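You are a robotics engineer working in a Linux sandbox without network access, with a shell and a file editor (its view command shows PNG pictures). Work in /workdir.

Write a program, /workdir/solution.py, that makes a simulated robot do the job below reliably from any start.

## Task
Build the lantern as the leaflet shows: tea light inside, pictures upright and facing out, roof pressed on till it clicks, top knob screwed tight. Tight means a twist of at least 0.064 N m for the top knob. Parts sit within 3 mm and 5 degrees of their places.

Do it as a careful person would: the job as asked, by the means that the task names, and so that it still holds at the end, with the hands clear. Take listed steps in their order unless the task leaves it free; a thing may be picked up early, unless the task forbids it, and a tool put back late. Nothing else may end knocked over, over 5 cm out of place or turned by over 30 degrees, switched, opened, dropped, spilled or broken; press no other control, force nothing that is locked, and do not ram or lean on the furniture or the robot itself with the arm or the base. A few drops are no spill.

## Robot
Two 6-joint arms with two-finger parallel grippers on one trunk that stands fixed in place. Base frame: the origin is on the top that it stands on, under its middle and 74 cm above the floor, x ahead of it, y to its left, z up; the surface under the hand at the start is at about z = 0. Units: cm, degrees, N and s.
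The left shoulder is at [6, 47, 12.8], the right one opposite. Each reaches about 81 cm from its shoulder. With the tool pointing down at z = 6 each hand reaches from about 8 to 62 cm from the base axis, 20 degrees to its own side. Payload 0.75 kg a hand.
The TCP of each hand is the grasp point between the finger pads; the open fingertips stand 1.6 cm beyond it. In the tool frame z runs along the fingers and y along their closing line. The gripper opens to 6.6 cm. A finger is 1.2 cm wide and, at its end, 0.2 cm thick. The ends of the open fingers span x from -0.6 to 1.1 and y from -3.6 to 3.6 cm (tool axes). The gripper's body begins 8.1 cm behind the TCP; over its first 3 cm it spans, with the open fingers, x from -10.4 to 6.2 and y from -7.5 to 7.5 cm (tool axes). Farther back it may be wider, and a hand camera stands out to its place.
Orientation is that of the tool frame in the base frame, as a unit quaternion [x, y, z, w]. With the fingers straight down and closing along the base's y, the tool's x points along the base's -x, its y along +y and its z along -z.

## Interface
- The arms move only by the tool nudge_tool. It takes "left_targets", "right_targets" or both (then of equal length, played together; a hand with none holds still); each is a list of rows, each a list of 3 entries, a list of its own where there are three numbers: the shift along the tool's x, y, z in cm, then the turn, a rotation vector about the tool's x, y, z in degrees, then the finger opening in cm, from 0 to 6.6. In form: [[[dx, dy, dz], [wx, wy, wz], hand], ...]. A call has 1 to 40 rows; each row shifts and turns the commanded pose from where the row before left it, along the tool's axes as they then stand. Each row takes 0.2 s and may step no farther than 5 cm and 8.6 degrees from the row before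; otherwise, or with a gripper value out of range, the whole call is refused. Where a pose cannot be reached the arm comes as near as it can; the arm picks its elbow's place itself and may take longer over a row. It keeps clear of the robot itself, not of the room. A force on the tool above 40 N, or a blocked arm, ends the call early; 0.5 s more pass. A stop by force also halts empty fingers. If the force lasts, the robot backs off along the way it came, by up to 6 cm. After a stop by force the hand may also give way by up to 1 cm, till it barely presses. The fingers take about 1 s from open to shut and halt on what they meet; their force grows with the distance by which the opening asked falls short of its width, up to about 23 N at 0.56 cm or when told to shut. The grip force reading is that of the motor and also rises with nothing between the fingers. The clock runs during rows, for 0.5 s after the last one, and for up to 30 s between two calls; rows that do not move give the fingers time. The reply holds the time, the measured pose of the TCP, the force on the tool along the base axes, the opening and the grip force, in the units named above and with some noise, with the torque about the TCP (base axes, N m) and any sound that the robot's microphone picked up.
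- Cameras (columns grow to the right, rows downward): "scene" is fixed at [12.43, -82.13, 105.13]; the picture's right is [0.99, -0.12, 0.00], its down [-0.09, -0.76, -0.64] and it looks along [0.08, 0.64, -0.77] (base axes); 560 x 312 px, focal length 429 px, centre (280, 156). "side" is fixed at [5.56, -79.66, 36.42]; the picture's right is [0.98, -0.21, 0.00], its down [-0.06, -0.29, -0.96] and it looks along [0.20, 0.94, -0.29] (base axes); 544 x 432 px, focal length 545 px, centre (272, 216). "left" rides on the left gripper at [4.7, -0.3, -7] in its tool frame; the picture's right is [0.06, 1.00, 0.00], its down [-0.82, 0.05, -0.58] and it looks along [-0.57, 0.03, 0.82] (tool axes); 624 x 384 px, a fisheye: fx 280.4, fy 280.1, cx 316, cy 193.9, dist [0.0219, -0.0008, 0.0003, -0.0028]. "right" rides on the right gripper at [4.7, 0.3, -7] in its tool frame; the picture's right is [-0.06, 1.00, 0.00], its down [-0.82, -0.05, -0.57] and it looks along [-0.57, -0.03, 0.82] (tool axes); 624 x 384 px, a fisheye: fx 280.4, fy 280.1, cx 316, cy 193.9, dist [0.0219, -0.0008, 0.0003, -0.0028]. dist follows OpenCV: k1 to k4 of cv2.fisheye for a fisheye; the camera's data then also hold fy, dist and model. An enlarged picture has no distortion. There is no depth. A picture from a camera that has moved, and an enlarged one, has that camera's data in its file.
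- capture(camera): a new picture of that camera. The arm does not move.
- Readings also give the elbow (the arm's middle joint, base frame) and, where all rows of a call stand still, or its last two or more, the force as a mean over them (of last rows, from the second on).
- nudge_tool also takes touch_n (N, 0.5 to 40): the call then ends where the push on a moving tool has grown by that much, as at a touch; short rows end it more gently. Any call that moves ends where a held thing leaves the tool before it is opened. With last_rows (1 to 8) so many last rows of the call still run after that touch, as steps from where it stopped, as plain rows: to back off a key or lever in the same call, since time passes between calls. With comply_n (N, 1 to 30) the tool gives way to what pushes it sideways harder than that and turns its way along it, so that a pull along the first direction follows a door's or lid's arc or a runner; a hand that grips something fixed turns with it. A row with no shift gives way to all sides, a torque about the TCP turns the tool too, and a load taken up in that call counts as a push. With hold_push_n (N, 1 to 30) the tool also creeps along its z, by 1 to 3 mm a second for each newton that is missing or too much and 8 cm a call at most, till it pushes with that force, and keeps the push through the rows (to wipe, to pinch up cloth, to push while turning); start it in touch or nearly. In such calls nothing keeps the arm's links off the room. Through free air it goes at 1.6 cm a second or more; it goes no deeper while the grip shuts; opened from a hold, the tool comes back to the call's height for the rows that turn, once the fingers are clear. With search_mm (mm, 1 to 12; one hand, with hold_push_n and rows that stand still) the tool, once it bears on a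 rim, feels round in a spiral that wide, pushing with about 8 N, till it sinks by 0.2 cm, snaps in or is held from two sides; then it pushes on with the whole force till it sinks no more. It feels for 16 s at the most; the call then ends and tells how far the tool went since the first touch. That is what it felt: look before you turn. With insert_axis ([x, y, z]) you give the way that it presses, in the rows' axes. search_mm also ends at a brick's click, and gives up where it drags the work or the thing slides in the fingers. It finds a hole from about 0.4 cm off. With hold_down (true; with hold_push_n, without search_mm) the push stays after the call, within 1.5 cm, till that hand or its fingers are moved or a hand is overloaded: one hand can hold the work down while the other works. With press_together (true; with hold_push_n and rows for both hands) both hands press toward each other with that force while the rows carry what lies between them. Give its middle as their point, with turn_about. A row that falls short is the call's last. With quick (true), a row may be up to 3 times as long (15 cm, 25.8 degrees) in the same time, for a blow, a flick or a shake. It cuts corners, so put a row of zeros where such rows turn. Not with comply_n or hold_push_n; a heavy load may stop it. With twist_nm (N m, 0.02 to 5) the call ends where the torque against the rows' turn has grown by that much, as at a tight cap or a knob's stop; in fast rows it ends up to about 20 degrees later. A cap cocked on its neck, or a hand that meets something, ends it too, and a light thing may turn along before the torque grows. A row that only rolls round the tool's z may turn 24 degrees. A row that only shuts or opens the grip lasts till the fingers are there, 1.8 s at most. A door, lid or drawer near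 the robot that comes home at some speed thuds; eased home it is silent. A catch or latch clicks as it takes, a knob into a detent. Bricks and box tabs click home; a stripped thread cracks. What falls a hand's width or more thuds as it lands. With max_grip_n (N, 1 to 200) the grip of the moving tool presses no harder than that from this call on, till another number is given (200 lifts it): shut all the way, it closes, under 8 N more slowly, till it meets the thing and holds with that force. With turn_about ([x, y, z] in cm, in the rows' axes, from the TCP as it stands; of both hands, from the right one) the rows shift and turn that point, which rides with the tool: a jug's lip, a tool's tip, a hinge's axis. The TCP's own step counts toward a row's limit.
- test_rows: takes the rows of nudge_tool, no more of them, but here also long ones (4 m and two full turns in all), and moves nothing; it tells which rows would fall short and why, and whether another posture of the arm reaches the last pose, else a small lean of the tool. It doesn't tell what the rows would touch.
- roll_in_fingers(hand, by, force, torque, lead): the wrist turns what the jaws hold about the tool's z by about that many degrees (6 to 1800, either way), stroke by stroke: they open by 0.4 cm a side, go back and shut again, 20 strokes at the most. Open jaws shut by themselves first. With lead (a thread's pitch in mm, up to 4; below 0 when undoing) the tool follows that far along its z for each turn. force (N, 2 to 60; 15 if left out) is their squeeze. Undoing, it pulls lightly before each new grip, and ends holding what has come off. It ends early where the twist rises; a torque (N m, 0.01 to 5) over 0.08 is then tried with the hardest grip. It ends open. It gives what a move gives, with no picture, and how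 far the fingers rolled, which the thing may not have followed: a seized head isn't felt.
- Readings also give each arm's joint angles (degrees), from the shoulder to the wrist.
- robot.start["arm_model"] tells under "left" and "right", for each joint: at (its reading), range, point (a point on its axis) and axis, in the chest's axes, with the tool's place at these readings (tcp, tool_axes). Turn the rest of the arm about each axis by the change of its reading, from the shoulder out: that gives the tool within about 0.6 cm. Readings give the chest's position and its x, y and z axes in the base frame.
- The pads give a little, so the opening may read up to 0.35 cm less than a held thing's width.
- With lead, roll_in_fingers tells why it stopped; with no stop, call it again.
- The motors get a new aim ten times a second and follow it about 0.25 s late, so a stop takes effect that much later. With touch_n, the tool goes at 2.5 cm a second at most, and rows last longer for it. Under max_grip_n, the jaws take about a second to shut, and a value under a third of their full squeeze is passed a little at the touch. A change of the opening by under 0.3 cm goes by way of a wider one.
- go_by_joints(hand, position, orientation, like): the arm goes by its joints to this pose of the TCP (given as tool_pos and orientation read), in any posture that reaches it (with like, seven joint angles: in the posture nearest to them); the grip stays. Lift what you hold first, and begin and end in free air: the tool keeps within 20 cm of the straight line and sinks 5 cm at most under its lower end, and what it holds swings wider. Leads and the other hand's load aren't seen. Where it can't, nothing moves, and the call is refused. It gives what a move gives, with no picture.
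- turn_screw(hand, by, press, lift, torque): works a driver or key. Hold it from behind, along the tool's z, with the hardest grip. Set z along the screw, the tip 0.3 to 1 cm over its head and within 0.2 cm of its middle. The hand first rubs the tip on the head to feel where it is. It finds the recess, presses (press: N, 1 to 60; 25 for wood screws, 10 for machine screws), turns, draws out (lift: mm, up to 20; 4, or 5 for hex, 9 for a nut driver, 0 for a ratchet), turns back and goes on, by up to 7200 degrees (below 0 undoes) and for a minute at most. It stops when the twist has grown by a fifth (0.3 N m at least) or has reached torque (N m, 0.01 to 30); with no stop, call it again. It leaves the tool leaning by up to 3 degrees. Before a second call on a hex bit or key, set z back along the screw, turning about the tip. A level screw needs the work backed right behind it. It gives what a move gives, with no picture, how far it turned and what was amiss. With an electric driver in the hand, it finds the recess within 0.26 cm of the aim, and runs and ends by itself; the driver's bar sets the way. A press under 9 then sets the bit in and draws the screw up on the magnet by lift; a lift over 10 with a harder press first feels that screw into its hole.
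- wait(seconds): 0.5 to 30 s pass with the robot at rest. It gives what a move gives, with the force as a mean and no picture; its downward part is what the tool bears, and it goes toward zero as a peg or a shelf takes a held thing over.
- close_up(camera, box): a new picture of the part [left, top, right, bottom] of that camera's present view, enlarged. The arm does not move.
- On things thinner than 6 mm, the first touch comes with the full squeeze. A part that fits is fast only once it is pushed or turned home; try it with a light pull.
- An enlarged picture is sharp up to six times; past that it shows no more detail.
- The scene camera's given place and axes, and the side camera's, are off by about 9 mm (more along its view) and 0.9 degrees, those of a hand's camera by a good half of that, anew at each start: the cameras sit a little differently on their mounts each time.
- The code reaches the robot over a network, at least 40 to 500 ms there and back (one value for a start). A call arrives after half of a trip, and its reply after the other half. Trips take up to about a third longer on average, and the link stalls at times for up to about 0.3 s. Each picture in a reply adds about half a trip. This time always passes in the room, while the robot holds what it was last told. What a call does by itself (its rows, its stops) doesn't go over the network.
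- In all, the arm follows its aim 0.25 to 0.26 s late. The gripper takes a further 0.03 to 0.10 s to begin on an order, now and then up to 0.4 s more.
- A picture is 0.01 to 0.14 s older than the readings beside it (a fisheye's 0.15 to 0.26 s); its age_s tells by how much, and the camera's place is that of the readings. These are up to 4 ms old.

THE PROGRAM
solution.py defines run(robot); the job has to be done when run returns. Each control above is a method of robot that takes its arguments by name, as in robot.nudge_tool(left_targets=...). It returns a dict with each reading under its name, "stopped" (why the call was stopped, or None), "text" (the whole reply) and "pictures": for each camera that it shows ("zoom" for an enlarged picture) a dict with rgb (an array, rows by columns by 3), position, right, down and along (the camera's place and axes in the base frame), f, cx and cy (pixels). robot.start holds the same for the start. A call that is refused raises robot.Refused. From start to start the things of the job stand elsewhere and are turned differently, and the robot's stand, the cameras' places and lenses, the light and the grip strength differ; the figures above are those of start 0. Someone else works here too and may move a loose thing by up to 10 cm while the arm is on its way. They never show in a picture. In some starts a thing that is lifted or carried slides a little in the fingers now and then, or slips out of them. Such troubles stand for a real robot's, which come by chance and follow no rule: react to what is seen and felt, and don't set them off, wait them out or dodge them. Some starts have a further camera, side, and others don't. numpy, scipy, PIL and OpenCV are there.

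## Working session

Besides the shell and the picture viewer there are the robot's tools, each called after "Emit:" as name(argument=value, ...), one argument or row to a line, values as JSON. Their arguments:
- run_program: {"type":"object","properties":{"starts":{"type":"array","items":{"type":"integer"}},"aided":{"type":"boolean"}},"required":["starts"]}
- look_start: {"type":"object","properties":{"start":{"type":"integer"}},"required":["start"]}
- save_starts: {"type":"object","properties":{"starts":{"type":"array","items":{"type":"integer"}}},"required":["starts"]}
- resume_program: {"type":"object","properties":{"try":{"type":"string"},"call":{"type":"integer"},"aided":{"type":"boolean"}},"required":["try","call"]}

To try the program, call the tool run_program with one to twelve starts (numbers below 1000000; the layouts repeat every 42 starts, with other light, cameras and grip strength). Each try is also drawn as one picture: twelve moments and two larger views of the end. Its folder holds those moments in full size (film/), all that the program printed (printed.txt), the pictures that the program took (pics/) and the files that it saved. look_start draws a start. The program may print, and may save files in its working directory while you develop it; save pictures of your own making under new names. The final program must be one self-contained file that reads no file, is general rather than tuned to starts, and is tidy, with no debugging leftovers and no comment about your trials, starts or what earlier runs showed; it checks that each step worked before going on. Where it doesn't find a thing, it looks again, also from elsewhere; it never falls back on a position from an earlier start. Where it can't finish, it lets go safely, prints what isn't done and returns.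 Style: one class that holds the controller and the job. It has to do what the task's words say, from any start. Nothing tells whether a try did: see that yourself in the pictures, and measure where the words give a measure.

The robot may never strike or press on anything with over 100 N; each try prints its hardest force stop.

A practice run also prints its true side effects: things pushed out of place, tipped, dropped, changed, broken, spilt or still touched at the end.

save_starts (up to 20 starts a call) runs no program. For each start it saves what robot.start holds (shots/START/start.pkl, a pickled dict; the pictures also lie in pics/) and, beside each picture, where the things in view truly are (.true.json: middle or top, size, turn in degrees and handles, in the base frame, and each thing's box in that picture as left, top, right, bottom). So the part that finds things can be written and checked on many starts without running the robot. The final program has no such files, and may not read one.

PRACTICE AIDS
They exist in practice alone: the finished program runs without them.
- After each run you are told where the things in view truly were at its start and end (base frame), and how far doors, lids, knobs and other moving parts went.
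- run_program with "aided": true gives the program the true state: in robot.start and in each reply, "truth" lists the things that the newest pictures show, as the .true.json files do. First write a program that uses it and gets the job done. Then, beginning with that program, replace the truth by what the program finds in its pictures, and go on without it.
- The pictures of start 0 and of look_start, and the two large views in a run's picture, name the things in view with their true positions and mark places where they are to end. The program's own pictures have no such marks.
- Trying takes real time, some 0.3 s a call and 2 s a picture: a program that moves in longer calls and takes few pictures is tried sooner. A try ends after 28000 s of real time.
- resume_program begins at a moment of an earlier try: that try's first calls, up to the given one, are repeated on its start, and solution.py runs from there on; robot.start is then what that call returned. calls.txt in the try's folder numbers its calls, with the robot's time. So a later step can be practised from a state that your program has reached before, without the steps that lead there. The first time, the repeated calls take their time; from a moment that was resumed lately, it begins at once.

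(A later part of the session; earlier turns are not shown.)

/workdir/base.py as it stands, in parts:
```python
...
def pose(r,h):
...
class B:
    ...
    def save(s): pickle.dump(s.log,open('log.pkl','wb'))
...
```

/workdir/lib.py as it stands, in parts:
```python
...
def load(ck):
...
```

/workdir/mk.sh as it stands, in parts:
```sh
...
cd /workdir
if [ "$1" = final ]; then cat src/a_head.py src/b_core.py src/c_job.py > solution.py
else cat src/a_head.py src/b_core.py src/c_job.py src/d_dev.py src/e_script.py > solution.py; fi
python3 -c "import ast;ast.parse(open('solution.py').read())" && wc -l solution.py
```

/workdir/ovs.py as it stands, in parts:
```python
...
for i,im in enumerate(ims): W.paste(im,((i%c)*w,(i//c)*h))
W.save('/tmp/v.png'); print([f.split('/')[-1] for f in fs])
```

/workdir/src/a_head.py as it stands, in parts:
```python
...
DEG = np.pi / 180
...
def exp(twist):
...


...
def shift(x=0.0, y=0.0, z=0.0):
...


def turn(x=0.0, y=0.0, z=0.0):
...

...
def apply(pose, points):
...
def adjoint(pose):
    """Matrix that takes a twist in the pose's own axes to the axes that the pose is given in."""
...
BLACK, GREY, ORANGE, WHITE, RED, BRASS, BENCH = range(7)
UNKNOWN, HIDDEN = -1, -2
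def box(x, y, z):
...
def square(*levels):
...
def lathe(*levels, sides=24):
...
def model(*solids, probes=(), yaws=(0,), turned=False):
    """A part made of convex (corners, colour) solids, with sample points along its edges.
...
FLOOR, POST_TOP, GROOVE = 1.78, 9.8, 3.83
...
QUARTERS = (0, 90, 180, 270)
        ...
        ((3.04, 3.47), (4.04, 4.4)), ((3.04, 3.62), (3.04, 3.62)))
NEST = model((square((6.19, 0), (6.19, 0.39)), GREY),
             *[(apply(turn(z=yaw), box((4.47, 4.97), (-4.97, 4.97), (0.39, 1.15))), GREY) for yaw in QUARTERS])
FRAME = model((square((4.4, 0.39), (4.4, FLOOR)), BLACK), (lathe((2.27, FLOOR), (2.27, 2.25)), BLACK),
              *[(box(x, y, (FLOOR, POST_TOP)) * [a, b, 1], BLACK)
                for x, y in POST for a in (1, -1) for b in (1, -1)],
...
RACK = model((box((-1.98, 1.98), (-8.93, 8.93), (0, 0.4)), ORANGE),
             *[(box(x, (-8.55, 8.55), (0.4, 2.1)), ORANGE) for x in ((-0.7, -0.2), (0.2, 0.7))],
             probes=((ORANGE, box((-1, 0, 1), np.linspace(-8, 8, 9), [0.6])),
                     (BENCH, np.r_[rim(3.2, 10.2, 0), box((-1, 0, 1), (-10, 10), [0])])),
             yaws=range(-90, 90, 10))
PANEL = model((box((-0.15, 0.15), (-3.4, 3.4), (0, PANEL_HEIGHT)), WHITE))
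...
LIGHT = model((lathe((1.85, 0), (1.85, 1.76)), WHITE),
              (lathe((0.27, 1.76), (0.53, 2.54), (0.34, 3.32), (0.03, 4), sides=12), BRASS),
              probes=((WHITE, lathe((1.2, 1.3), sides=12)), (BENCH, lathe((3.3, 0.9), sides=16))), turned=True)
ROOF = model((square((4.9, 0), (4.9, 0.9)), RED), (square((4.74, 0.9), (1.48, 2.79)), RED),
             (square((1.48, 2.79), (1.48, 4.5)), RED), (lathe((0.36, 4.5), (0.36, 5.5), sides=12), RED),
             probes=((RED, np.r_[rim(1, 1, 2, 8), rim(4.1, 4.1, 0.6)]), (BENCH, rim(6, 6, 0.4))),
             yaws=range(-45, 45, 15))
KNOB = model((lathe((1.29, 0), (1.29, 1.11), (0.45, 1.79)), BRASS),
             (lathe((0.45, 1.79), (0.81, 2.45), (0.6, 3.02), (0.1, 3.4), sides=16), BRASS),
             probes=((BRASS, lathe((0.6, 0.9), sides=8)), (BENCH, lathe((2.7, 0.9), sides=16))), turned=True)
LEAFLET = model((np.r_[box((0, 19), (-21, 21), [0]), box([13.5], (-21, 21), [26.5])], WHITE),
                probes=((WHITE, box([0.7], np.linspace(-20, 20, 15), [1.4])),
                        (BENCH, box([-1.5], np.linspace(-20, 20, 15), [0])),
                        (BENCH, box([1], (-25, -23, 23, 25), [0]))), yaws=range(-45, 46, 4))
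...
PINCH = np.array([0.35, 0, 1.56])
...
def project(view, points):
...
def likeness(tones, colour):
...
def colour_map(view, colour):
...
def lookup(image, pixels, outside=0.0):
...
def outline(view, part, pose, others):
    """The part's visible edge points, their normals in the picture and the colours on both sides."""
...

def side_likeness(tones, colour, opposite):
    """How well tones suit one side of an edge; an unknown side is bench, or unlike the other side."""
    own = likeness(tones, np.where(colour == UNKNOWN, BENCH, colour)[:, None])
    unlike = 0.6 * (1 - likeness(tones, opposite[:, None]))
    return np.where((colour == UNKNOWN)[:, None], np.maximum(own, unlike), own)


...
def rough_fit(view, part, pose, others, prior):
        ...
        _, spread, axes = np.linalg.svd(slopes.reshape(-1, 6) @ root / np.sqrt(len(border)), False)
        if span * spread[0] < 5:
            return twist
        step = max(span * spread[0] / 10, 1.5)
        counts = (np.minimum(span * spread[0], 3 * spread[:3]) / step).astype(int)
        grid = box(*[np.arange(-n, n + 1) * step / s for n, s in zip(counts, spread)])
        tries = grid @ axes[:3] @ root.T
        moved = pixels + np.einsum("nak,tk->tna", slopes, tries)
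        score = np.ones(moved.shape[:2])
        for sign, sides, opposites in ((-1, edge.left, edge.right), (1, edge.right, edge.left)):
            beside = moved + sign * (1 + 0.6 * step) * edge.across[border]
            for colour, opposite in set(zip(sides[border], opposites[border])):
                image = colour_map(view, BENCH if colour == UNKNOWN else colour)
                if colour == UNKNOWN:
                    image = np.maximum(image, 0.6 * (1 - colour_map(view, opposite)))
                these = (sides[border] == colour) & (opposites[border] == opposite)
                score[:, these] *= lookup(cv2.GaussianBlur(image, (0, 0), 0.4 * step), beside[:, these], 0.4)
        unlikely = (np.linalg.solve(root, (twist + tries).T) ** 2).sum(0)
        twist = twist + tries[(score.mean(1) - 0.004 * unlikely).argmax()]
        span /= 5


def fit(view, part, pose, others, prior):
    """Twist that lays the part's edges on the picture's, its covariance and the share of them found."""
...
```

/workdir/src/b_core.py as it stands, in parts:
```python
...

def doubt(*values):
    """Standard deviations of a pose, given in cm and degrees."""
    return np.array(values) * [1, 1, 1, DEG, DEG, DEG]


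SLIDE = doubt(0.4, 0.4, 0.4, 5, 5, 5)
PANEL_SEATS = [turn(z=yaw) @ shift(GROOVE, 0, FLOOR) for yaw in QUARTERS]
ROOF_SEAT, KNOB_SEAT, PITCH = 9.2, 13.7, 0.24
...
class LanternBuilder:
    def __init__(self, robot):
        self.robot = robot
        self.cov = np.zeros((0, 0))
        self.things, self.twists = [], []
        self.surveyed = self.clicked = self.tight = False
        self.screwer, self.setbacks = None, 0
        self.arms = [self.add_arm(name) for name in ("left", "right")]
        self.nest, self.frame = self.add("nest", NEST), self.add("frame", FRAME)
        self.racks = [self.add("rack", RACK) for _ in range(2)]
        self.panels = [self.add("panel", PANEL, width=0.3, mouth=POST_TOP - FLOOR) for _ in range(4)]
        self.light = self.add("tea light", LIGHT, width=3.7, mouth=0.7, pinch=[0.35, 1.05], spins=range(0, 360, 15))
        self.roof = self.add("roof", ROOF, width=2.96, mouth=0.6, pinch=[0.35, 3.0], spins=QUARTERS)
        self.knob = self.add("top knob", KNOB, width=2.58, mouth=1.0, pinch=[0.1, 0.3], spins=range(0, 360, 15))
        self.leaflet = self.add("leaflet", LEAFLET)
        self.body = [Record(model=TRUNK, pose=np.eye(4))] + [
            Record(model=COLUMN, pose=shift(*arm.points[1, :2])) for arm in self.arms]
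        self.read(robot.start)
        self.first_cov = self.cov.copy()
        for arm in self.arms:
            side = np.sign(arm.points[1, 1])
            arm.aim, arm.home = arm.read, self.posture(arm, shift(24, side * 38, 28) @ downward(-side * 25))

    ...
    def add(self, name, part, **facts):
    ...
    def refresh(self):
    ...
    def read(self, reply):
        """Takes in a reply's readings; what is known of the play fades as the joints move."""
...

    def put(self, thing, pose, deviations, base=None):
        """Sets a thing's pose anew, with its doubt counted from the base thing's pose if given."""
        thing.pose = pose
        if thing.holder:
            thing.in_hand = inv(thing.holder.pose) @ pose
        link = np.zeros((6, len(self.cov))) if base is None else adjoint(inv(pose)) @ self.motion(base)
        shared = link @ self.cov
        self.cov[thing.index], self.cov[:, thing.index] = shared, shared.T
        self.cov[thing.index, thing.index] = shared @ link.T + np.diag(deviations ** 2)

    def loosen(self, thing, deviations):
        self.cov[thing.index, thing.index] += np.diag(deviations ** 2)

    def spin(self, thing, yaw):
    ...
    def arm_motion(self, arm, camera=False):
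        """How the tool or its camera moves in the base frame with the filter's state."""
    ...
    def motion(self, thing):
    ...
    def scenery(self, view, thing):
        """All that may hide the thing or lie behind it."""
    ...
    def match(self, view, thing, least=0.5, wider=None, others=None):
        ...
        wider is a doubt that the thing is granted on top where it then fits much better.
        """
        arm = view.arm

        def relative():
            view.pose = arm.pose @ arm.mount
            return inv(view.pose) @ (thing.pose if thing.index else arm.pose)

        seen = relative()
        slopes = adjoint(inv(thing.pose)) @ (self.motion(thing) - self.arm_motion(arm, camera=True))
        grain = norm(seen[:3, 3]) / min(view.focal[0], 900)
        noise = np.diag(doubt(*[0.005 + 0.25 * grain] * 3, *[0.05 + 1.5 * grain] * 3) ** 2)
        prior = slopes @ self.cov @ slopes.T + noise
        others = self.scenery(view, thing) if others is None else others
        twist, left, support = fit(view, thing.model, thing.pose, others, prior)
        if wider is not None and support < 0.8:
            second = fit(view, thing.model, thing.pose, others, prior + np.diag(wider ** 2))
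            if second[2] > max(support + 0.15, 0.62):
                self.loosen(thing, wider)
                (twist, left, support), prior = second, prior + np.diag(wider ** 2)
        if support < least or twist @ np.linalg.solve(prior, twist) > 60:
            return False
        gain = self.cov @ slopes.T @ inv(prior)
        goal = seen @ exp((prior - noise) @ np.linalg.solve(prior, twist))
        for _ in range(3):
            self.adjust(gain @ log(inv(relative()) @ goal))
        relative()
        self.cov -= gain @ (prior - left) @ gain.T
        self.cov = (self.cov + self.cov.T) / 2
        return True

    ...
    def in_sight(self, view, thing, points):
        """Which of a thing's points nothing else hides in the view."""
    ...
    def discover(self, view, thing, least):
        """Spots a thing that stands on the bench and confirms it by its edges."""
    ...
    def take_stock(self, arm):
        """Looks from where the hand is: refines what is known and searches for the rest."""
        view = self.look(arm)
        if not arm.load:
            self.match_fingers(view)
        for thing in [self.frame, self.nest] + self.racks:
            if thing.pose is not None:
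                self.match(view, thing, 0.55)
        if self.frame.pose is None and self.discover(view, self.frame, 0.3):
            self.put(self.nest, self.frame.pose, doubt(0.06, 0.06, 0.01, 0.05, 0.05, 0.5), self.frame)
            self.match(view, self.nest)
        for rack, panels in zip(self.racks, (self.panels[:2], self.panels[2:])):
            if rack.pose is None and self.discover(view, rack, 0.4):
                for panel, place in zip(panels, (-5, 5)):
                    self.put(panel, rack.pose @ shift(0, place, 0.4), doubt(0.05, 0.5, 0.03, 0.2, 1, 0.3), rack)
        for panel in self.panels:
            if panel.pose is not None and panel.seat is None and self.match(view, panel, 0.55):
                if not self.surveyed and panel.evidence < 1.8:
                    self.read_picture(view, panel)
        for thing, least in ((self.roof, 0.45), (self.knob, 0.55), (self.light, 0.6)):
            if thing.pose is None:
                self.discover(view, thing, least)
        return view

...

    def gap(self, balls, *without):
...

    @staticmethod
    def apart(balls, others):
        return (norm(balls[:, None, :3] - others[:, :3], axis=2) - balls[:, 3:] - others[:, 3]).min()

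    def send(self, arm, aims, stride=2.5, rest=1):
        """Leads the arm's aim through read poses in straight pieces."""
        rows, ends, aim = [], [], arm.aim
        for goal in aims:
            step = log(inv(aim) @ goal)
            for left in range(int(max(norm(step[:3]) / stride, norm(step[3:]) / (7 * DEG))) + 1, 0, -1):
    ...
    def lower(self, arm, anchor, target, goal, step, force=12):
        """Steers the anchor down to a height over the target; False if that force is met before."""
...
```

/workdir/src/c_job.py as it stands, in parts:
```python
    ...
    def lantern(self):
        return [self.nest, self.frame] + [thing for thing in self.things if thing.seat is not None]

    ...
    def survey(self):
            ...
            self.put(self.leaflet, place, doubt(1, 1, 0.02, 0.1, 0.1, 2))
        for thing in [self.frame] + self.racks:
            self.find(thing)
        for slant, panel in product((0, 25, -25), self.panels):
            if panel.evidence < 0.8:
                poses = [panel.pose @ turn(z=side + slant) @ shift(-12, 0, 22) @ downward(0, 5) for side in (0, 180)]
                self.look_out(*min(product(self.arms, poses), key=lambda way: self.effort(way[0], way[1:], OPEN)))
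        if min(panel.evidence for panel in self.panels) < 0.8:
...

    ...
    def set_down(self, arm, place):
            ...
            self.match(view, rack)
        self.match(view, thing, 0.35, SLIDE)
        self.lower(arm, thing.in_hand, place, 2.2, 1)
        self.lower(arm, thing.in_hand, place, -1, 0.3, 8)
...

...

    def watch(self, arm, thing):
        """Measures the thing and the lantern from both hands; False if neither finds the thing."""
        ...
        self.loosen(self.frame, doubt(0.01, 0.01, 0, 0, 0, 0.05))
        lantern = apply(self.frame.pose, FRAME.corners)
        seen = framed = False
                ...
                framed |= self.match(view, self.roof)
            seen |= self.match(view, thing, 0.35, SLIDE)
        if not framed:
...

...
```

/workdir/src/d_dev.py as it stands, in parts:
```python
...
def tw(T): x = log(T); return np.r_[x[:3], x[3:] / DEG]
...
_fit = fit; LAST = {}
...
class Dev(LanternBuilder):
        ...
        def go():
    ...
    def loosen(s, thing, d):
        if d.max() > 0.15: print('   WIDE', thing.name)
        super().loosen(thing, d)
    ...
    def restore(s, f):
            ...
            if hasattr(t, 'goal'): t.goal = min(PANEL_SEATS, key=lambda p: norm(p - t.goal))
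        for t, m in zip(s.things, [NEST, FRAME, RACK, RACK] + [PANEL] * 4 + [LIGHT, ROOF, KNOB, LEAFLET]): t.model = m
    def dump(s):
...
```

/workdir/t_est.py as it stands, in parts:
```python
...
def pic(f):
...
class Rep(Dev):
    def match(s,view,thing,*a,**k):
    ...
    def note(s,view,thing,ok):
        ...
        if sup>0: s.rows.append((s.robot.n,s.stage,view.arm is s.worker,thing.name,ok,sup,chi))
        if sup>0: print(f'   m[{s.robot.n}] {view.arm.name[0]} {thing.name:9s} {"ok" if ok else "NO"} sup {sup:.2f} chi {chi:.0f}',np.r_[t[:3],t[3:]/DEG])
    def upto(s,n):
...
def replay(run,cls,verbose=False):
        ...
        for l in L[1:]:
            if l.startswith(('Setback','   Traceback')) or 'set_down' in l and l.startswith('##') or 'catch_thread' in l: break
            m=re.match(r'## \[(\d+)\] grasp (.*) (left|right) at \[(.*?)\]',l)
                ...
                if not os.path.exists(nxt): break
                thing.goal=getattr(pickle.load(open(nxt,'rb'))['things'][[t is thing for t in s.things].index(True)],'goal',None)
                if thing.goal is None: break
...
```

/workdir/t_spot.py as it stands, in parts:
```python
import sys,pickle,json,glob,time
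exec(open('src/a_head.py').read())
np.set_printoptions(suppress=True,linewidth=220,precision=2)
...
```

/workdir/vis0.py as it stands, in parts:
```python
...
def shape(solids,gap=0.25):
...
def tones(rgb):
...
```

```bash
cd /workdir && python3 - <<'E'
import re
def sub(f,a,b,n=1):
    s=open(f).read(); assert s.count(a)>=1,(f,a); 
    if n==1: assert s.count(a)==1,(f,a,s.count(a))
    open(f,'w').write(s.replace(a,b))
A,B,C,D='src/a_head.py','src/b_core.py','src/c_job.py','src/d_dev.py'
sub(A,'''NEST = model((square((6.19, 0), (6.19, 0.39)), GREY),
             *[(apply(turn(z=yaw), box((4.47, 4.97), (-4.97, 4.97), (0.39, 1.15))), GREY) for yaw in QUARTERS])
FRAME = model((square((4.4, 0.39), (4.4, FLOOR)), BLACK), (lathe((2.27, FLOOR), (2.27, 2.25)), BLACK),
''','''LANTERN = square((4.4, 0.39), (4.4, POST_TOP))
# The frame is modelled as one with the fixed nest that it stands in.
FRAME = model((square((6.19, 0), (6.19, 0.39)), GREY),
              *[(apply(turn(z=yaw), box((4.47, 4.97), (-4.97, 4.97), (0.39, 1.15))), GREY) for yaw in QUARTERS],
              (square((4.4, 0.39), (4.4, FLOOR)), BLACK), (lathe((2.27, FLOOR), (2.27, 2.25)), BLACK),
''')
sub(A,'''    unlike = 0.6 * (1 - likeness(tones, opposite[:, None]))
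''','''    unlike = 0.6 - ALIKE * likeness(tones, opposite[:, None])
''')
sub(A,'''def side_likeness(''','''ALIKE = 0.3


def side_likeness(''')
sub(B,'''def doubt(*values):
    """Standard deviations of a pose, given in cm and degrees."""
    return np.array(values) * [1, 1, 1, DEG, DEG, DEG]


SLIDE = doubt(0.4, 0.4, 0.4, 5, 5, 5)
''','''def doubt(*deviations):
    """Covariance of a pose from its standard deviations in cm and degrees."""
    return np.diag(np.array(deviations) * [1, 1, 1, DEG, DEG, DEG]) ** 2


# How a thing may slide between the pads, in tool axes at the fingertips.
SLIDE = doubt(0.4, 0.05, 0.5, 1.5, 8, 1.5)
''')
sub(B,'''        self.nest, self.frame = self.add("nest", NEST), self.add("frame", FRAME)
''','''        self.frame = self.add("frame", FRAME)
''')
sub(B,'''    def put(self, thing, pose, deviations, base=None):''','''    def put(self, thing, pose, spread, base=None):''')
sub(B,'''shared @ link.T + np.diag(deviations ** 2)

    def loosen(self, thing, deviations):
        self.cov[thing.index, thing.index] += np.diag(deviations ** 2)
''','''shared @ link.T + spread

    def loosen(self, thing, spread):
        self.cov[thing.index, thing.index] += spread
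''')
s=open(B).read(); i=s.index('        seen = relative()\n'); j=s.index('        gain = self.cov @ slopes.T @ inv(prior)')
s=s[:i]+'''        def likely_fit(prior):
            twist, left, support = fit(view, thing.model, thing.pose, others, prior)
            return twist, left, support * (twist @ np.linalg.solve(prior, twist) < GATE)

        seen = relative()
        slopes = adjoint(inv(thing.pose)) @ (self.motion(thing) - self.arm_motion(arm, camera=True))
        grain = norm(seen[:3, 3]) / min(view.focal[0], 900)
        noise = doubt(*[0.005 + 0.25 * grain] * 3, *[0.05 + 1.5 * grain] * 3)
        prior = slopes @ self.cov @ slopes.T + noise
        others = self.scenery(view, thing) if others is None else others
        twist, left, support = likely_fit(prior)
        if wider is not None and support < TRY_WIDE:
            second = likely_fit(prior + wider)
            if second[2] > max(support + BETTER, WIDE_LEAST):
                self.loosen(thing, wider)
                (twist, left, support), prior = second, prior + wider
        if support < least:
            return False
'''+s[j:]
s=s.replace('''# How a thing may slide''','''GATE, TRY_WIDE, BETTER, WIDE_LEAST = 22, 0.85, 0.12, 0.6
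# How a thing may slide''')
open(B,'w').write(s)
sub(B,'''        for thing in [self.frame, self.nest] + self.racks:
            if thing.pose is not None:
                self.match(view, thing, 0.55)
        if self.frame.pose is None and self.discover(view, self.frame, 0.3):
            self.put(self.nest, self.frame.pose, doubt(0.06, 0.06, 0.01, 0.05, 0.05, 0.5), self.frame)
            self.match(view, self.nest)
''','''        for thing in [self.frame] + self.racks:
            if thing.pose is not None:
                self.match(view, thing, 0.55)
        if self.frame.pose is None:
            self.discover(view, self.frame, 0.3)
''')
sub(C,'return [self.nest, self.frame] + [','return [self.frame] + [')
sub(C,'''        self.match(view, thing, 0.35, SLIDE)
        self.lower(arm, thing.in_hand, place, 2.2, 1)''','''        self.match(view, thing, 0.35, self.slide(thing))
        self.lower(arm, thing.in_hand, place, 2.2, 1)''')
sub(C,'''    def watch(self, arm, thing):''','''    @staticmethod
    def slide(thing):
        """How far the thing may have moved by itself: between the fingers, or when let go."""
        if not thing.holder:
            return doubt(0.3, 0.3, 0.3, 3, 3, 3)
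        link = adjoint(inv(thing.in_hand) @ shift(*PINCH))
        return link @ SLIDE @ link.T

    def watch(self, arm, thing):''')
sub(C,'apply(self.frame.pose, FRAME.corners)','apply(self.frame.pose, LANTERN)')
sub(C,'''            self.match(view, self.nest)
''','')
sub(C,'seen |= self.match(view, thing, 0.35, SLIDE)','seen |= self.match(view, thing, 0.35, self.slide(thing))')
sub(D,"if d.max() > 0.15: print","if d.max() > 0.0225: print")
sub(D,"        for t, m in zip(s.things, [NEST, FRAME,","        if hasattr(s, 'nest'): s.things = s.things[1:]; del s.nest\n        for t, m in zip(s.things, [FRAME,")
sub('t_est.py',"['things'][[t is thing","['things'][-11:][[t is thing")
sub('t_est.py',"if l.startswith(('Setback','   Traceback')) or 'set_down' in l","if l.startswith(('Setback','   Traceback')) and not os.environ.get('ON') or 'set_down' in l")
E
cat > variants.py <<'E'
class V0(Rep): pass
E
cat > t_slide.py <<'E'
"""Collects watch samples (state before, pictures) once; then tests recovery from synthetic slides."""
import sys; MODE=sys.argv[1]; ARGS=sys.argv[2:]; __name__='x'
exec(open('t_est.py').read())
import copy
def state(s): return {k:v for k,v in s.__dict__.items() if k not in('robot','rows','errs')}
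if MODE=='collect':
    class Col(Rep):
        def watch(s,arm,thing):
            n=s.robot.n; st=copy.deepcopy(state(s)); ok=super().watch(arm,thing)
            if thing.holder: S.append(dict(run=run,n=n,st=st,i=[t is thing for t in s.things].index(True),ref=inv(s.frame.pose)@thing.pose,files=[s.robot.files[n+1],s.robot.files[n+2]]))
            return ok
    for run in ARGS:
        run=os.path.basename(run); S=[]; replay(run,Col); os.makedirs('/tmp/sl',exist_ok=True); pickle.dump(S,open(f'/tmp/sl/{run}.pkl','wb'))
else:
    for a in ARGS: exec(a)
    rng=np.random.default_rng(0); res={}
    class Two:
        def __init__(s,files,n): s.files=list(files); s.n=n
        def close_up(s,**k): s.n+=1; return dict(text='',pictures={'zoom':pic(s.files.pop(0))})
    class P(LanternBuilder): pass
    k=0
    for f in sorted(glob.glob('/tmp/sl/*.pkl')):
        for x in pickle.load(open(f,'rb')):
            k+=1; d=np.r_[rng.normal()*0.25,0,abs(rng.normal())*0.45,0,rng.uniform(-15,15)*DEG,0]
            s=P.__new__(P); s.__dict__.update(x['st']); thing=s.things[x['i']]
            if thing.name=='panel' and k%3: continue
            for t, m in zip(s.things, [FRAME, RACK, RACK] + [PANEL] * 4 + [LIGHT, ROOF, KNOB, LEAFLET]): t.model = m
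            at=shift(0.35,0,1.0); thing.in_hand=at@exp(-d)@inv(at)@thing.in_hand; s.refresh(); s.robot=Two(x['files'],x['n'])
            try: ok=s.watch(thing.holder,thing)
            except RuntimeError: ok=None
            e=inv(x['ref'])@inv(s.frame.pose)@thing.pose; err=norm(e[:2,3]),abs(e[2,3]),np.arccos(min(1,e[2,2]))/DEG
            good=err[0]<0.2 and err[1]<0.3 and err[2]<2.5
            res.setdefault(thing.name,[]).append((good,bool(ok)))
            if not good and os.environ.get('V'): print(x['run'],x['n'],thing.name,ok,d[[0,2]],round(d[4]/DEG),np.array(err))
    print(ARGS,{k:(len(v),'bad',sum(not g and ok for g,ok in v),'unseen',sum(not ok for g,ok in v)) for k,v in res.items()})
E
export OMP_NUM_THREADS=1 OPENBLAS_NUM_THREADS=1
time (python3 t_slide.py collect runs/032_start{19,24,26,27,28,29} & python3 t_slide.py collect runs/032_start{30,32,33,34,35} runs/031_start7; wait); ls /tmp/sl
```

```text
031_start7.pkl
032_start19.pkl
032_start24.pkl
032_start26.pkl
032_start27.pkl
032_start28.pkl
032_start29.pkl
032_start30.pkl
032_start32.pkl
032_start33.pkl
032_start34.pkl
032_start35.pkl
real	2m30.079s
user	4m20.388s
sys	0m2.941s
```

```bash
cd /workdir && export OMP_NUM_THREADS=1 OPENBLAS_NUM_THREADS=1
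time (V=1 python3 t_slide.py test ALIKE=0.3 > /tmp/a.log & python3 t_slide.py test ALIKE=0.6; wait; cat /tmp/a.log); (python3 t_slide.py test ALIKE=0.6 'LanternBuilder.slide=staticmethod(lambda t: doubt(.4,.4,.4,5,5,5))' & python3 t_slide.py test ALIKE=0.15; wait)
```

```text
['ALIKE=0.6'] {'tea light': (28, 'bad', 2, 'unseen', 0), 'panel': (44, 'bad', 11, 'unseen', 3), 'roof': (18, 'bad', 2, 'unseen', 0), 'top knob': (6, 'bad', 3, 'unseen', 0)}
031_start7 128 panel True [0.23 0.04] 15 [ 2.02  0.54 14.66]
031_start7 369 top knob True [-0.12  0.15] 5 [0.01 0.11 4.57]
032_start24 73 tea light True [-0.27  0.39] 13 [0.03 0.04 3.28]
032_start24 340 roof True [0.08 0.16] 10 [0.47 0.06 4.28]
032_start28 54 tea light True [-0.15  0.72] 14 [0.08 0.02 3.6 ]
032_start28 261 panel True [-0.24  1.4 ] 9 [0.68 1.6  9.47]
032_start28 303 roof True [0.32 0.16] 12 [0.43 1.54 1.5 ]
032_start28 356 top knob True [-0.31  0.09] 11 [ 0.04  0.23 10.92]
032_start30 145 panel False [-0.23  0.3 ] 5 [0.28 0.47 5.11]
032_start32 94 panel True [-0.22  0.66] -7 [0.16 0.57 5.13]
032_start33 93 panel True [0.09 0.2 ] -10 [0.09 0.2  4.73]
032_start34 257 panel True [-0.06  1.75] -6 [0.34 1.51 2.7 ]
032_start34 346 top knob True [-0.18  0.16] -13 [0.27 0.15 1.4 ]
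032_start35 90 panel False [-0.47  0.1 ] 14 [ 1.12  0.56 13.96]
['ALIKE=0.3'] {'tea light': (28, 'bad', 2, 'unseen', 0), 'panel': (44, 'bad', 5, 'unseen', 2), 'roof': (18, 'bad', 2, 'unseen', 0), 'top knob': (6, 'bad', 3, 'unseen', 0)}
['ALIKE=0.15'] {'tea light': (28, 'bad', 2, 'unseen', 0), 'panel': (44, 'bad', 7, 'unseen', 1), 'roof': (18, 'bad', 2, 'unseen', 0), 'top knob': (6, 'bad', 3, 'unseen', 0)}
['ALIKE=0.6', 'LanternBuilder.slide=staticmethod(lambda t: doubt(.4,.4,.4,5,5,5))'] {'tea light': (28, 'bad', 7, 'unseen', 1), 'panel': (44, 'bad', 22, 'unseen', 4), 'roof': (18, 'bad', 1, 'unseen', 1), 'top knob': (6, 'bad', 3, 'unseen', 0)}
real	1m37.925s
user	3m10.288s
sys	0m1.835s
```

```bash
cd /workdir && python3 - <<'E'
s=open('t_slide.py').read()
s=s.replace("    class P(LanternBuilder): pass\n","""    LOG=[]; _f=fit
    def fit(view,part,pose,others,prior):
        o=_f(view,part,pose,others,prior)
        if part is not FRAME: LOG.append(f"      {view.arm.name[0]} sup {o[2]:.2f} chi {o[0]@np.linalg.solve(prior,o[0]):.0f} {np.r_[o[0][:3],o[0][3:]/DEG]}")
        return o
    class P(LanternBuilder): pass
""").replace("            try: ok=s.watch","            LOG.clear(); want=tw(inv(thing.pose)@s.frame.pose@x['ref'])\n            try: ok=s.watch").replace("np.array(err))","np.array(err),'want',want,thing.holder.name,*['\\n'+l for l in LOG])")
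open('t_slide.py','w').write(s)
E
export OMP_NUM_THREADS=1; V=1 python3 t_slide.py test ALIKE=0.3
```

```text
031_start7 128 panel True [0.23 0.04] 15 [ 2.02  0.54 14.66] want [-0.02  2.04 -0.01 15.03 -0.04 -0.15] left 
      l sup 0.67 chi 4 [ 0.01 -0.03 -0.    0.38  0.04 -0.07] 
      l sup 0.00 chi 3 [ 0.12  0.1  -0.29 -0.64 -1.42  1.37] 
      r sup 0.09 chi 2 [-0.   -0.   -0.07  0.08  0.01  0.05] 
      r sup 0.37 chi 9 [-0.09  2.    0.67 15.24  0.72 -0.07]
031_start7 369 top knob True [-0.12  0.15] 5 [0.01 0.11 4.57] want [-0.11  0.2  -0.14  0.49  5.47 -0.11] left 
      l sup 1.00 chi 6 [-0.09  0.01 -0.1  -0.01 -0.17  0.22] 
      l sup 0.81 chi 3 [ 0.02  0.01 -0.02 -0.58  0.4  -0.01] 
      l sup 0.73 chi 2 [ 0.12  0.03 -0.43 -0.98  0.87  0.08] 
      r sup 0.92 chi 3 [ 0.   -0.01  0.05  0.16 -0.07 -0.16] 
      r sup 0.93 chi 2 [-0.    0.    0.05  0.02  0.13 -0.  ]
032_start24 73 tea light True [-0.27  0.39] 13 [0.03 0.04 3.28] want [-0.02 -0.05 -0.43 -1.31  9.04 -0.07] right 
      r sup 0.55 chi 60 [-0.26  0.   -0.01 -0.01  4.68 -0.05] 
      r sup 0.81 chi 3 [-0.28 -0.03 -0.41  0.07 11.32 -0.08] 
      l sup 0.92 chi 45 [ 0.14  0.1   0.09 -0.    0.16  0.06] 
      l sup 0.93 chi 1 [ 0.22  0.03  0.02 -0.04  0.78 -0.  ]
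032_start24 340 roof True [0.08 0.16] 10 [0.47 0.06 4.28] want [-0.49 -0.06 -0.03  0.03  9.65 -0.8 ] left 
      l sup 0.00 chi 3 [-0.12  0.07 -0.    0.41  1.3  -0.02] 
      l sup 0.00 chi 1 [-0.66  0.    0.06  0.03  6.77 -0.05] 
      r sup 0.54 chi 18 [-0.11  0.21 -0.17  2.71  6.38 -0.95] 
      r sup 0.53 chi 2 [-0.48 -0.06 -0.04  0.06  9.63 -0.78]
032_start28 54 tea light True [-0.15  0.72] 14 [0.08 0.02 3.6 ] want [-0.37 -0.17 -0.59  0.33 13.72 -0.57] left 
      l sup 0.33 chi 19 [-0.08 -0.07 -0.02  0.22  0.06  0.03] 
      l sup 0.82 chi 5 [-0.23 -0.01 -0.65  0.06 13.69 -0.02] 
      r sup 0.23 chi 3 [-0.03  0.03 -0.05  0.1  -0.03 -0.02] 
      r sup 0.91 chi 4 [ 0.01  0.06 -0.54  2.52 -2.98 -0.07]
032_start28 261 panel True [-0.24  1.4 ] 9 [0.68 1.6  9.47] want [-0.04  0.95 -1.48  9.4   0.2   0.02] right 
      r sup 0.87 chi 1 [ 0.    0.01 -0.   -0.11  0.03 -0.01] 
      l sup 0.32 chi 1 [0.03 0.03 0.01 0.01 0.04 0.04] 
      l sup 0.56 chi 3 [ 0.07  0.69 -0.57  8.32 -1.18  0.01]
032_start28 303 roof True [0.32 0.16] 12 [0.43 1.54 1.5 ] want [-0.38 -0.01 -0.19  0.67 -0.92  0.45] left 
      l sup 0.99 chi 14 [-0.36  0.02 -0.11  0.24 -0.7   0.58] 
      r sup 0.05 chi 2 [ 0.02  0.02  0.09 -0.11 -0.09 -0.01] 
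      r sup 0.62 chi 32 [-0.25 -0.32 -1.56  1.03  1.17  0.  ]
032_start28 356 top knob True [-0.31  0.09] 11 [ 0.04  0.23 10.92] want [ 0.03 -0.01 -0.14 -0.19 10.58 -0.19] left 
      l sup 0.97 chi 1 [ 0.04  0.02  0.08 -0.1  -0.04  0.16] 
      l sup 0.93 chi 2 [ 0.14  0.01  0.05 -0.75 -0.35 -0.  ] 
      r sup 0.90 chi 2 [-0.03 -0.02  0.05  0.25 -0.19 -0.15] 
      r sup 0.58 chi 0 [-0.01  0.01 -0.01 -0.    0.05  0.01] 
      r sup 0.59 chi 2 [-0.05  0.04 -0.17 -1.32  8.89  0.18]
032_start30 145 panel False [-0.23  0.3 ] 5 [0.28 0.47 5.11] want [-0.11  0.46 -0.44  5.17 -0.19 -0.02] left 
      l sup 0.00 chi 0 [0. 0. 0. 0. 0. 0.] 
      l sup 0.00 chi 0 [0. 0. 0. 0. 0. 0.] 
      r sup 0.33 chi 5 [-0.04  0.08  0.12  1.86  2.12  0.53] 
      r sup 0.24 chi 9 [ -0.05  -0.59  -1.13 -10.32   1.18  -0.77]
032_start32 94 panel True [-0.22  0.66] -7 [0.16 0.57 5.13] want [-0.01 -1.19 -0.44 -7.29 -0.04 -0.14] left 
      l sup 0.48 chi 3 [-0.02 -0.   -0.    0.04 -0.34  0.09] 
      l sup 0.94 chi 4 [-0.02 -0.94  0.11 -2.21  0.47 -0.13] 
      r sup 0.00 chi 0 [0. 0. 0. 0. 0. 0.] 
      r sup 0.00 chi 0 [0. 0. 0. 0. 0. 0.]
032_start33 93 panel True [0.09 0.2 ] -10 [0.09 0.2  4.73] want [ 0.14 -1.1  -0.02 -9.9  -0.06  0.4 ] left 
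      l sup 0.53 chi 0 [ 0.01  0.04  0.01  0.01 -0.06  0.16] 
      l sup 0.91 chi 2 [ 0.   -1.01  0.19 -5.09  0.73 -0.17] 
      r sup 0.42 chi 2 [-0.03  0.03 -0.04 -0.22 -0.17 -0.22] 
      r sup 0.60 chi 7 [ 0.13  0.19 -1.45  1.34 -1.02 -0.45]
032_start34 257 panel True [-0.06  1.75] -6 [0.34 1.51 2.7 ] want [ 0.02 -1.49 -1.59 -5.85  0.1   0.06] right 
      r sup 0.51 chi 10 [ 0.07  0.03 -0.01  0.01  0.25 -0.11] 
      r sup 0.99 chi 3 [ 0.08 -0.97 -0.01 -3.22 -0.59  0.14] 
      l sup 0.00 chi 0 [0. 0. 0. 0. 0. 0.] 
      l sup 0.00 chi 0 [0. 0. 0. 0. 0. 0.]
032_start34 346 top knob True [-0.18  0.16] -13 [0.27 0.15 1.4 ] want [  0.43  -0.17   0.1    0.22 -12.71   0.12] left 
      l sup 0.99 chi 0 [-0.1   0.01 -0.03 -0.05 -0.06  0.07] 
      l sup 0.48 chi 7 [ 0.21 -0.02  0.06  1.84  1.59  0.  ] 
      l sup 0.51 chi 12 [  0.83   0.1   -0.71   0.93 -19.7   -0.04] 
      r sup 0.91 chi 2 [0.07 0.   0.06 0.31 0.   0.11] 
      r sup 0.45 chi 23 [ 0.08  0.05 -0.21 -0.34  0.51 -0.03] 
      r sup 0.78 chi 6 [  0.51   0.06  -0.2   -0.79 -13.55   0.47]
032_start35 90 panel False [-0.47  0.1 ] 14 [ 1.12  0.56 13.96] want [-0.1   1.24 -0.32 14.2   0.16  0.41] left 
      l sup 0.00 chi 2 [-0.03 -0.07 -0.01  1.86 -0.76  0.28] 
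      l sup 0.00 chi 1 [-0.01  0.07 -0.08  2.82 -0.94  0.51] 
      r sup 0.00 chi 0 [0. 0. 0. 0. 0. 0.] 
      r sup 0.00 chi 0 [0. 0. 0. 0. 0. 0.]
['ALIKE=0.3'] {'tea light': (28, 'bad', 2, 'unseen', 0), 'panel': (44, 'bad', 5, 'unseen', 2), 'roof': (18, 'bad', 2, 'unseen', 0), 'top knob': (6, 'bad', 3, 'unseen', 0)}
```

```bash
cd /workdir && python3 - <<'E'
def sub(f,a,b):
    s=open(f).read(); assert s.count(a)==1,(f,a,s.count(a)); open(f,'w').write(s.replace(a,b))
A='src/a_head.py'
sub(A,"box([13.5], (-21, 21), [26.5])], WHITE),","box([13.5], (-21, 21), [26.5])], UNKNOWN),")
sub(A,'''        score = np.ones(moved.shape[:2])
''','''        score = np.ones(moved.shape[:2])
        if EDGY:
            size = 2 * int(step / 2 + 0.5) + 1
            contrast = norm(cv2.morphologyEx(view.tones, cv2.MORPH_GRADIENT, np.ones((size + 2, size + 2))), axis=2)
            score = 1 - EDGY + EDGY * lookup(np.minimum(contrast / 0.2, 1), moved, 0.4)
''')
sub(A,"np.maximum(image, 0.6 * (1 - colour_map(view, opposite)))","np.maximum(image, 0.6 - ALIKE2 * colour_map(view, opposite))")
sub(A,"ALIKE = 0.3\n","ALIKE, ALIKE2, EDGY = 0.3, 0.6, 0\n")
s=open('t_slide.py').read()
s=s.replace("if thing.name=='panel' and k%3: continue","if thing.name=='panel' and k%3==0: continue")
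open('t_slide.py','w').write(s)
E
export OMP_NUM_THREADS=1 OPENBLAS_NUM_THREADS=1
(python3 t_slide.py test EDGY=0; python3 t_slide.py test EDGY=0.7 ALIKE2=0.3;  python3 t_slide.py test EDGY=0.9 ALIKE2=0.2 ) & (python3 t_slide.py test EDGY=0.7 ; python3 t_slide.py test EDGY=0.7 ALIKE2=0.3 TRY_WIDE=0.95 BETTER=0.08 WIDE_LEAST=0.5; python3 t_slide.py test EDGY=0 ALIKE2=0.3); wait
```

```text
['EDGY=0'] {'tea light': (28, 'bad', 2, 'unseen', 0), 'panel': (87, 'bad', 10, 'unseen', 2), 'roof': (18, 'bad', 1, 'unseen', 0), 'top knob': (6, 'bad', 3, 'unseen', 0)}
['EDGY=0.7'] {'tea light': (28, 'bad', 3, 'unseen', 0), 'panel': (87, 'bad', 10, 'unseen', 1), 'roof': (18, 'bad', 1, 'unseen', 0), 'top knob': (6, 'bad', 3, 'unseen', 0)}
['EDGY=0.7', 'ALIKE2=0.3'] {'tea light': (28, 'bad', 3, 'unseen', 0), 'panel': (87, 'bad', 9, 'unseen', 2), 'roof': (18, 'bad', 1, 'unseen', 0), 'top knob': (6, 'bad', 3, 'unseen', 0)}
['EDGY=0.7', 'ALIKE2=0.3', 'TRY_WIDE=0.95', 'BETTER=0.08', 'WIDE_LEAST=0.5'] {'tea light': (28, 'bad', 3, 'unseen', 0), 'panel': (87, 'bad', 9, 'unseen', 0), 'roof': (18, 'bad', 2, 'unseen', 0), 'top knob': (6, 'bad', 3, 'unseen', 0)}
['EDGY=0.9', 'ALIKE2=0.2'] {'tea light': (28, 'bad', 3, 'unseen', 0), 'panel': (87, 'bad', 9, 'unseen', 2), 'roof': (18, 'bad', 1, 'unseen', 0), 'top knob': (6, 'bad', 3, 'unseen', 0)}
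['EDGY=0', 'ALIKE2=0.3'] {'tea light': (28, 'bad', 1, 'unseen', 0), 'panel': (87, 'bad', 11, 'unseen', 2), 'roof': (18, 'bad', 1, 'unseen', 0), 'top knob': (6, 'bad', 3, 'unseen', 0)}
```

```bash
cd /workdir && python3 - <<'E'
def sub(f,a,b):
    s=open(f).read(); assert s.count(a)==1,(f,a,s.count(a)); open(f,'w').write(s.replace(a,b))
A='src/a_head.py'
s=open(A).read(); i=s.index('        if EDGY:'); j=s.index('        for sign, sides, opposites'); open(A,'w').write(s[:i]+s[j:])
sub(A,"0.6 - ALIKE2 * colour_map(view, opposite)","0.6 - 0.3 * colour_map(view, opposite)")
sub(A,"ALIKE, ALIKE2, EDGY = 0.3, 0.6, 0\n\n\n","")
sub(A,"0.6 - ALIKE * likeness","0.6 - 0.3 * likeness")
E
export OMP_NUM_THREADS=1; V=1 python3 t_slide.py test WIDE_LEAST=0.5 TRY_WIDE=0.9 | grep -A4 -E "panel|^\[" | grep -v -E "^--" | cut -c1-140 | head -70
```

```text
032_start19 148 panel True [0.5  0.08] 9 [0.37 0.62 3.84] want [-0.07  1.64 -0.07  8.75 -0.24 -0.09] left 
      l sup 0.00 chi 3 [-0.12  0.03 -0.01 -0.73  1.39  1.55] 
      l sup 1.00 chi 5 [ 0.03  2.04 -0.54 12.73 -0.21  0.06] 
      r sup 0.59 chi 1 [ 0.01 -0.04 -0.07  0.17  0.02 -0.15] 
      r sup 0.60 chi 0 [ 0.   -0.06 -0.07  0.14 -0.06 -0.27]
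032_start19 171 panel True [-0.19  0.76] -15 [ 2.08  0.71 14.59] want [ -0.02  -2.33  -0.12 -14.42   0.09  -0.19] left 
      l sup 0.49 chi 2 [ 0.01 -0.04  0.01  0.1   0.01 -0.06] 
      l sup 0.56 chi 4 [-0.03 -0.45 -0.98 -1.71  0.11 -0.41] 
      r sup 0.09 chi 1 [-0.   -0.02 -0.03  0.1   0.03  0.01] 
      r sup 0.24 chi 9 [ -0.01  -0.77  -0.54 -14.11   0.1    0.54]
032_start26 96 panel True [-0.13  0.11] 11 [0.59 1.1  6.02] want [-0.01  1.06 -0.19 10.88 -0.85  0.01] left 
      l sup 0.00 chi 2 [-0.1   0.07 -0.01 -0.98 -0.22  0.95] 
      l sup 0.97 chi 2 [ 0.01  1.11 -0.18 10.49 -0.25  0.26] 
      r sup 0.45 chi 19 [-0.05 -0.09 -1.23  0.92  0.01 -0.22] 
      r sup 0.59 chi 13 [-0.36 -0.46 -1.22 -4.15  4.35  0.08]
032_start29 113 panel True [-0.05  0.64] 10 [0.13 1.18 0.4 ] want [-0.02  1.24 -0.74  9.65  0.07  0.07] left 
      l sup 0.00 chi 0 [0. 0. 0. 0. 0. 0.] 
      l sup 0.00 chi 0 [0. 0. 0. 0. 0. 0.] 
      r sup 0.09 chi 1 [ 0.02  0.03  0.03 -0.13  0.1   0.04] 
      r sup 0.53 chi 3 [-0.07  1.14  0.39  9.88  0.38 -0.21]
032_start30 98 panel True [0.31 0.5 ] 0 [0.18 0.48 0.27] want [-0.01  0.22 -0.54 -0.49 -0.02 -0.19] left 
      l sup 0.84 chi 1 [ 0.01  0.03  0.01 -0.13 -0.04 -0.01] 
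      l sup 0.96 chi 1 [-0.    0.26 -0.32 -0.67 -0.07 -0.16] 
      r sup 0.36 chi 14 [-0.09  0.12 -0.04 -0.17 -0.16 -0.15] 
      r sup 0.38 chi 3 [ 0.17  0.44 -0.59  2.89 -1.22  1.57]
032_start30 105 panel False [0.04 0.36] 6 [0.76 0.49 5.87] want [-0.04  0.79 -0.42  5.85  0.06 -0.12] left 
      l sup 0.00 chi 0 [0. 0. 0. 0. 0. 0.] 
      l sup 0.00 chi 0 [0. 0. 0. 0. 0. 0.] 
      r sup 0.17 chi 4 [-0.04  0.03 -0.07 -0.22 -0.16  0.23] 
      r sup 0.45 chi 2 [0.01 0.73 0.35 5.52 0.27 0.1 ]
032_start32 143 panel True [0.25 0.62] -12 [0.04 0.06 3.26] want [  0.02  -1.25  -0.24 -11.95   0.1    0.4 ] left 
      l sup 0.70 chi 9 [ 0.    0.28 -0.07 -0.13  0.43  1.63] 
      l sup 0.98 chi 2 [ 0.02 -1.06  0.13 -9.24  0.24  0.2 ] 
      r sup 0.52 chi 6 [ 0.03 -0.06 -0.54  0.32  0.33  0.38] 
      r sup 0.62 chi 1 [ 0.02 -0.13 -0.48 -2.05  0.16  0.12]
032_start32 211 panel True [-0.27  0.27] 11 [0.01 0.87 0.04] want [  0.04  -0.92   0.47 -10.59  -0.13   0.14] left 
      l sup 0.71 chi 1 [-0.01  0.   -0.    0.01  0.17 -0.  ] 
      l sup 0.96 chi 2 [-0.05 -0.91 -0.38 -7.27  0.38  0.75] 
      r sup 0.52 chi 3 [ 0.01  0.01 -0.33 -0.58  0.16 -0.45] 
      r sup 0.77 chi 1 [ 0.02 -0.2  -0.2  -3.47 -0.17 -0.75]
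032_start33 263 panel True [-0.23  0.88] -9 [0.33 0.96 2.27] want [-0.   -1.54 -0.41 -9.32 -0.07 -0.03] right 
      r sup 0.44 chi 1 [ 0.02 -0.   -0.    0.03 -0.   -0.11] 
      r sup 0.00 chi 4 [  0.    -1.57  -0.07 -16.5   -0.04   0.  ] 
      l sup 0.06 chi 3 [-0.02 -0.01 -0.07  0.12 -0.05 -0.15] 
      l sup 0.53 chi 5 [ 0.23 -1.18  0.44 -7.79 -1.71  0.92]
032_start34 194 panel True [-0.26  0.52] -13 [ 1.7   0.4  12.72] want [ 0.05  1.9   0.15 13.21 -0.29 -0.09] left 
      l sup 0.59 chi 2 [ 0.01  0.12  0.03  0.16 -0.22  1.34] 
      l sup 0.57 chi 1 [-0.    0.53 -0.05  5.06  0.15  0.82] 
      r sup 0.18 chi 1 [-0.02 -0.01  0.09 -0.51 -0.14  0.08] 
      r sup 0.22 chi 2 [-0.03  1.1  -0.01  5.75  0.28 -0.8 ]
032_start34 253 panel True [0.04 0.63] 2 [0.07 0.45 0.32] want [-0.02  0.09 -0.59  1.69  0.15  0.05] right 
      r sup 0.83 chi 2 [ 0.03  0.02 -0.    0.02  0.13  0.24] 
      r sup 1.00 chi 1 [ 0.03  0.27 -0.2   4.26 -0.52 -0.22] 
      l sup 0.55 chi 17 [-0.03 -0.23 -0.33 -1.62  0.4   0.03] 
      l sup 0.78 chi 3 [-0.02 -0.31 -0.91 -2.46  0.18 -0.27]
032_start35 93 panel True [-0.33  0.16] 10 [0.04 1.01 0.9 ] want [-0.    0.9  -0.35 10.05  0.04  0.02] left 
      l sup 0.62 chi 0 [-0.    0.01  0.02 -0.07  0.01 -0.09] 
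      l sup 0.78 chi 0 [-0.01 -0.06 -0.14  0.75  0.07 -0.25] 
      r sup 0.60 chi 11 [ 0.06  1.12 -1.19  8.55  0.46  0.53] 
      r sup 0.58 chi 3 [ 0.02  1.07 -1.16  8.84  0.18  0.24]
032_start35 153 panel True [-0.07  0.06] -2 [0.26 0.01 1.87] want [-0.03 -0.27 -0.04 -1.91  0.01  0.12] left 
      l sup 0.98 chi 1 [-0.01 -0.01 -0.   -0.   -0.01  0.21] 
      r sup 0.62 chi 7 [ 0.04 -0.09 -0.02 -0.13  0.13  0.08] 
      r sup 0.73 chi 2 [ 0.09 -0.27 -0.05 -1.91 -0.1  -0.15]
032_start35 310 roof True [-0.08  0.82] 2 [0.23 0.17 1.37] want [-0.59  0.17 -0.77  1.9   9.34 -0.55] left 
['WIDE_LEAST=0.5', 'TRY_WIDE=0.9'] {'tea light': (28, 'bad', 1, 'unseen', 0), 'panel': (87, 'bad', 12, 'unseen', 1), 'roof': (18, 'bad', 2, 
```

```bash
cd /workdir && cat > an20.py <<'E'
import sys; __name__='x'
exec(open('t_est.py').read())
class Two:
    def __init__(s,files,n): s.files=list(files); s.n=n
    def close_up(s,**k): s.n+=1; return dict(text='',pictures={'zoom':pic(s.files.pop(0))})
class P(LanternBuilder):
    def match(s,view,thing,*a,**k):
        ok=super().match(view,thing,*a,**k)
        if thing.name=='panel' and view.arm is not thing.holder:
            pts=apply(thing.pose,box([0],np.linspace(-2.8,2.8,6),np.linspace(0.5,6,6))); px=project(view,pts); vis=s.in_sight(view,thing,pts)
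            t=np.array([lookup(view.tones[...,c],px,np.nan) for c in range(3)]).T[vis]
            tt,left,sup=_fit(view,PANEL,thing.pose,s.scenery(view,thing),doubt(.03,.03,.03,.2,.2,.2)); e=outline(view,PANEL,thing.pose,s.scenery(view,thing))
            im=np.ascontiguousarray(np.clip(view.smooth,0,255).astype(np.uint8)); 
            for u in project(view,apply(thing.pose,e.points)): cv2.circle(im,(int(u[0]),int(u[1])),3,(0,255,0),-1)
            cv2.putText(im,f'{sup:.2f}',(10,60),0,2,(255,0,0),4)
            R.append((sup,np.nanmedian(t,0) if len(t) else np.full(3,np.nan),cv2.resize(im,(300,300),interpolation=cv2.INTER_AREA)))
        return ok
R=[];k=0
for f in sorted(glob.glob('/tmp/sl/*.pkl')):
    for x in pickle.load(open(f,'rb')):
        s=P.__new__(P); s.__dict__.update(x['st']); thing=s.things[x['i']]; k+=1
        if thing.name!='panel' or k%2: continue
        for t, m in zip(s.things, [FRAME, RACK, RACK] + [PANEL] * 4 + [LIGHT, ROOF, KNOB, LEAFLET]): t.model = m
        s.robot=Two(x['files'],x['n']); s.watch(thing.holder,thing)
print('sup',np.percentile([r[0] for r in R],[0,10,25,50,75])); print(np.nanpercentile([r[1] for r in R],[0,10,50,90,100],axis=0))
R.sort(key=lambda r:r[0]); sel=R[:20]
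Image.fromarray(np.vstack([np.hstack([r[2] for r in sel[i:i+5]]) for i in range(0,20,5)])).save('/tmp/v.png')
E
python3 an20.py
```

```text
sup [0.18 0.63 0.69 0.78 0.86]
[[-0.31  0.03 -0.02]
 [-0.21  0.06 -0.01]
 [ 0.13  0.1   0.01]
 [ 0.31  0.17  0.03]
 [ 0.36  0.23  0.04]]
```

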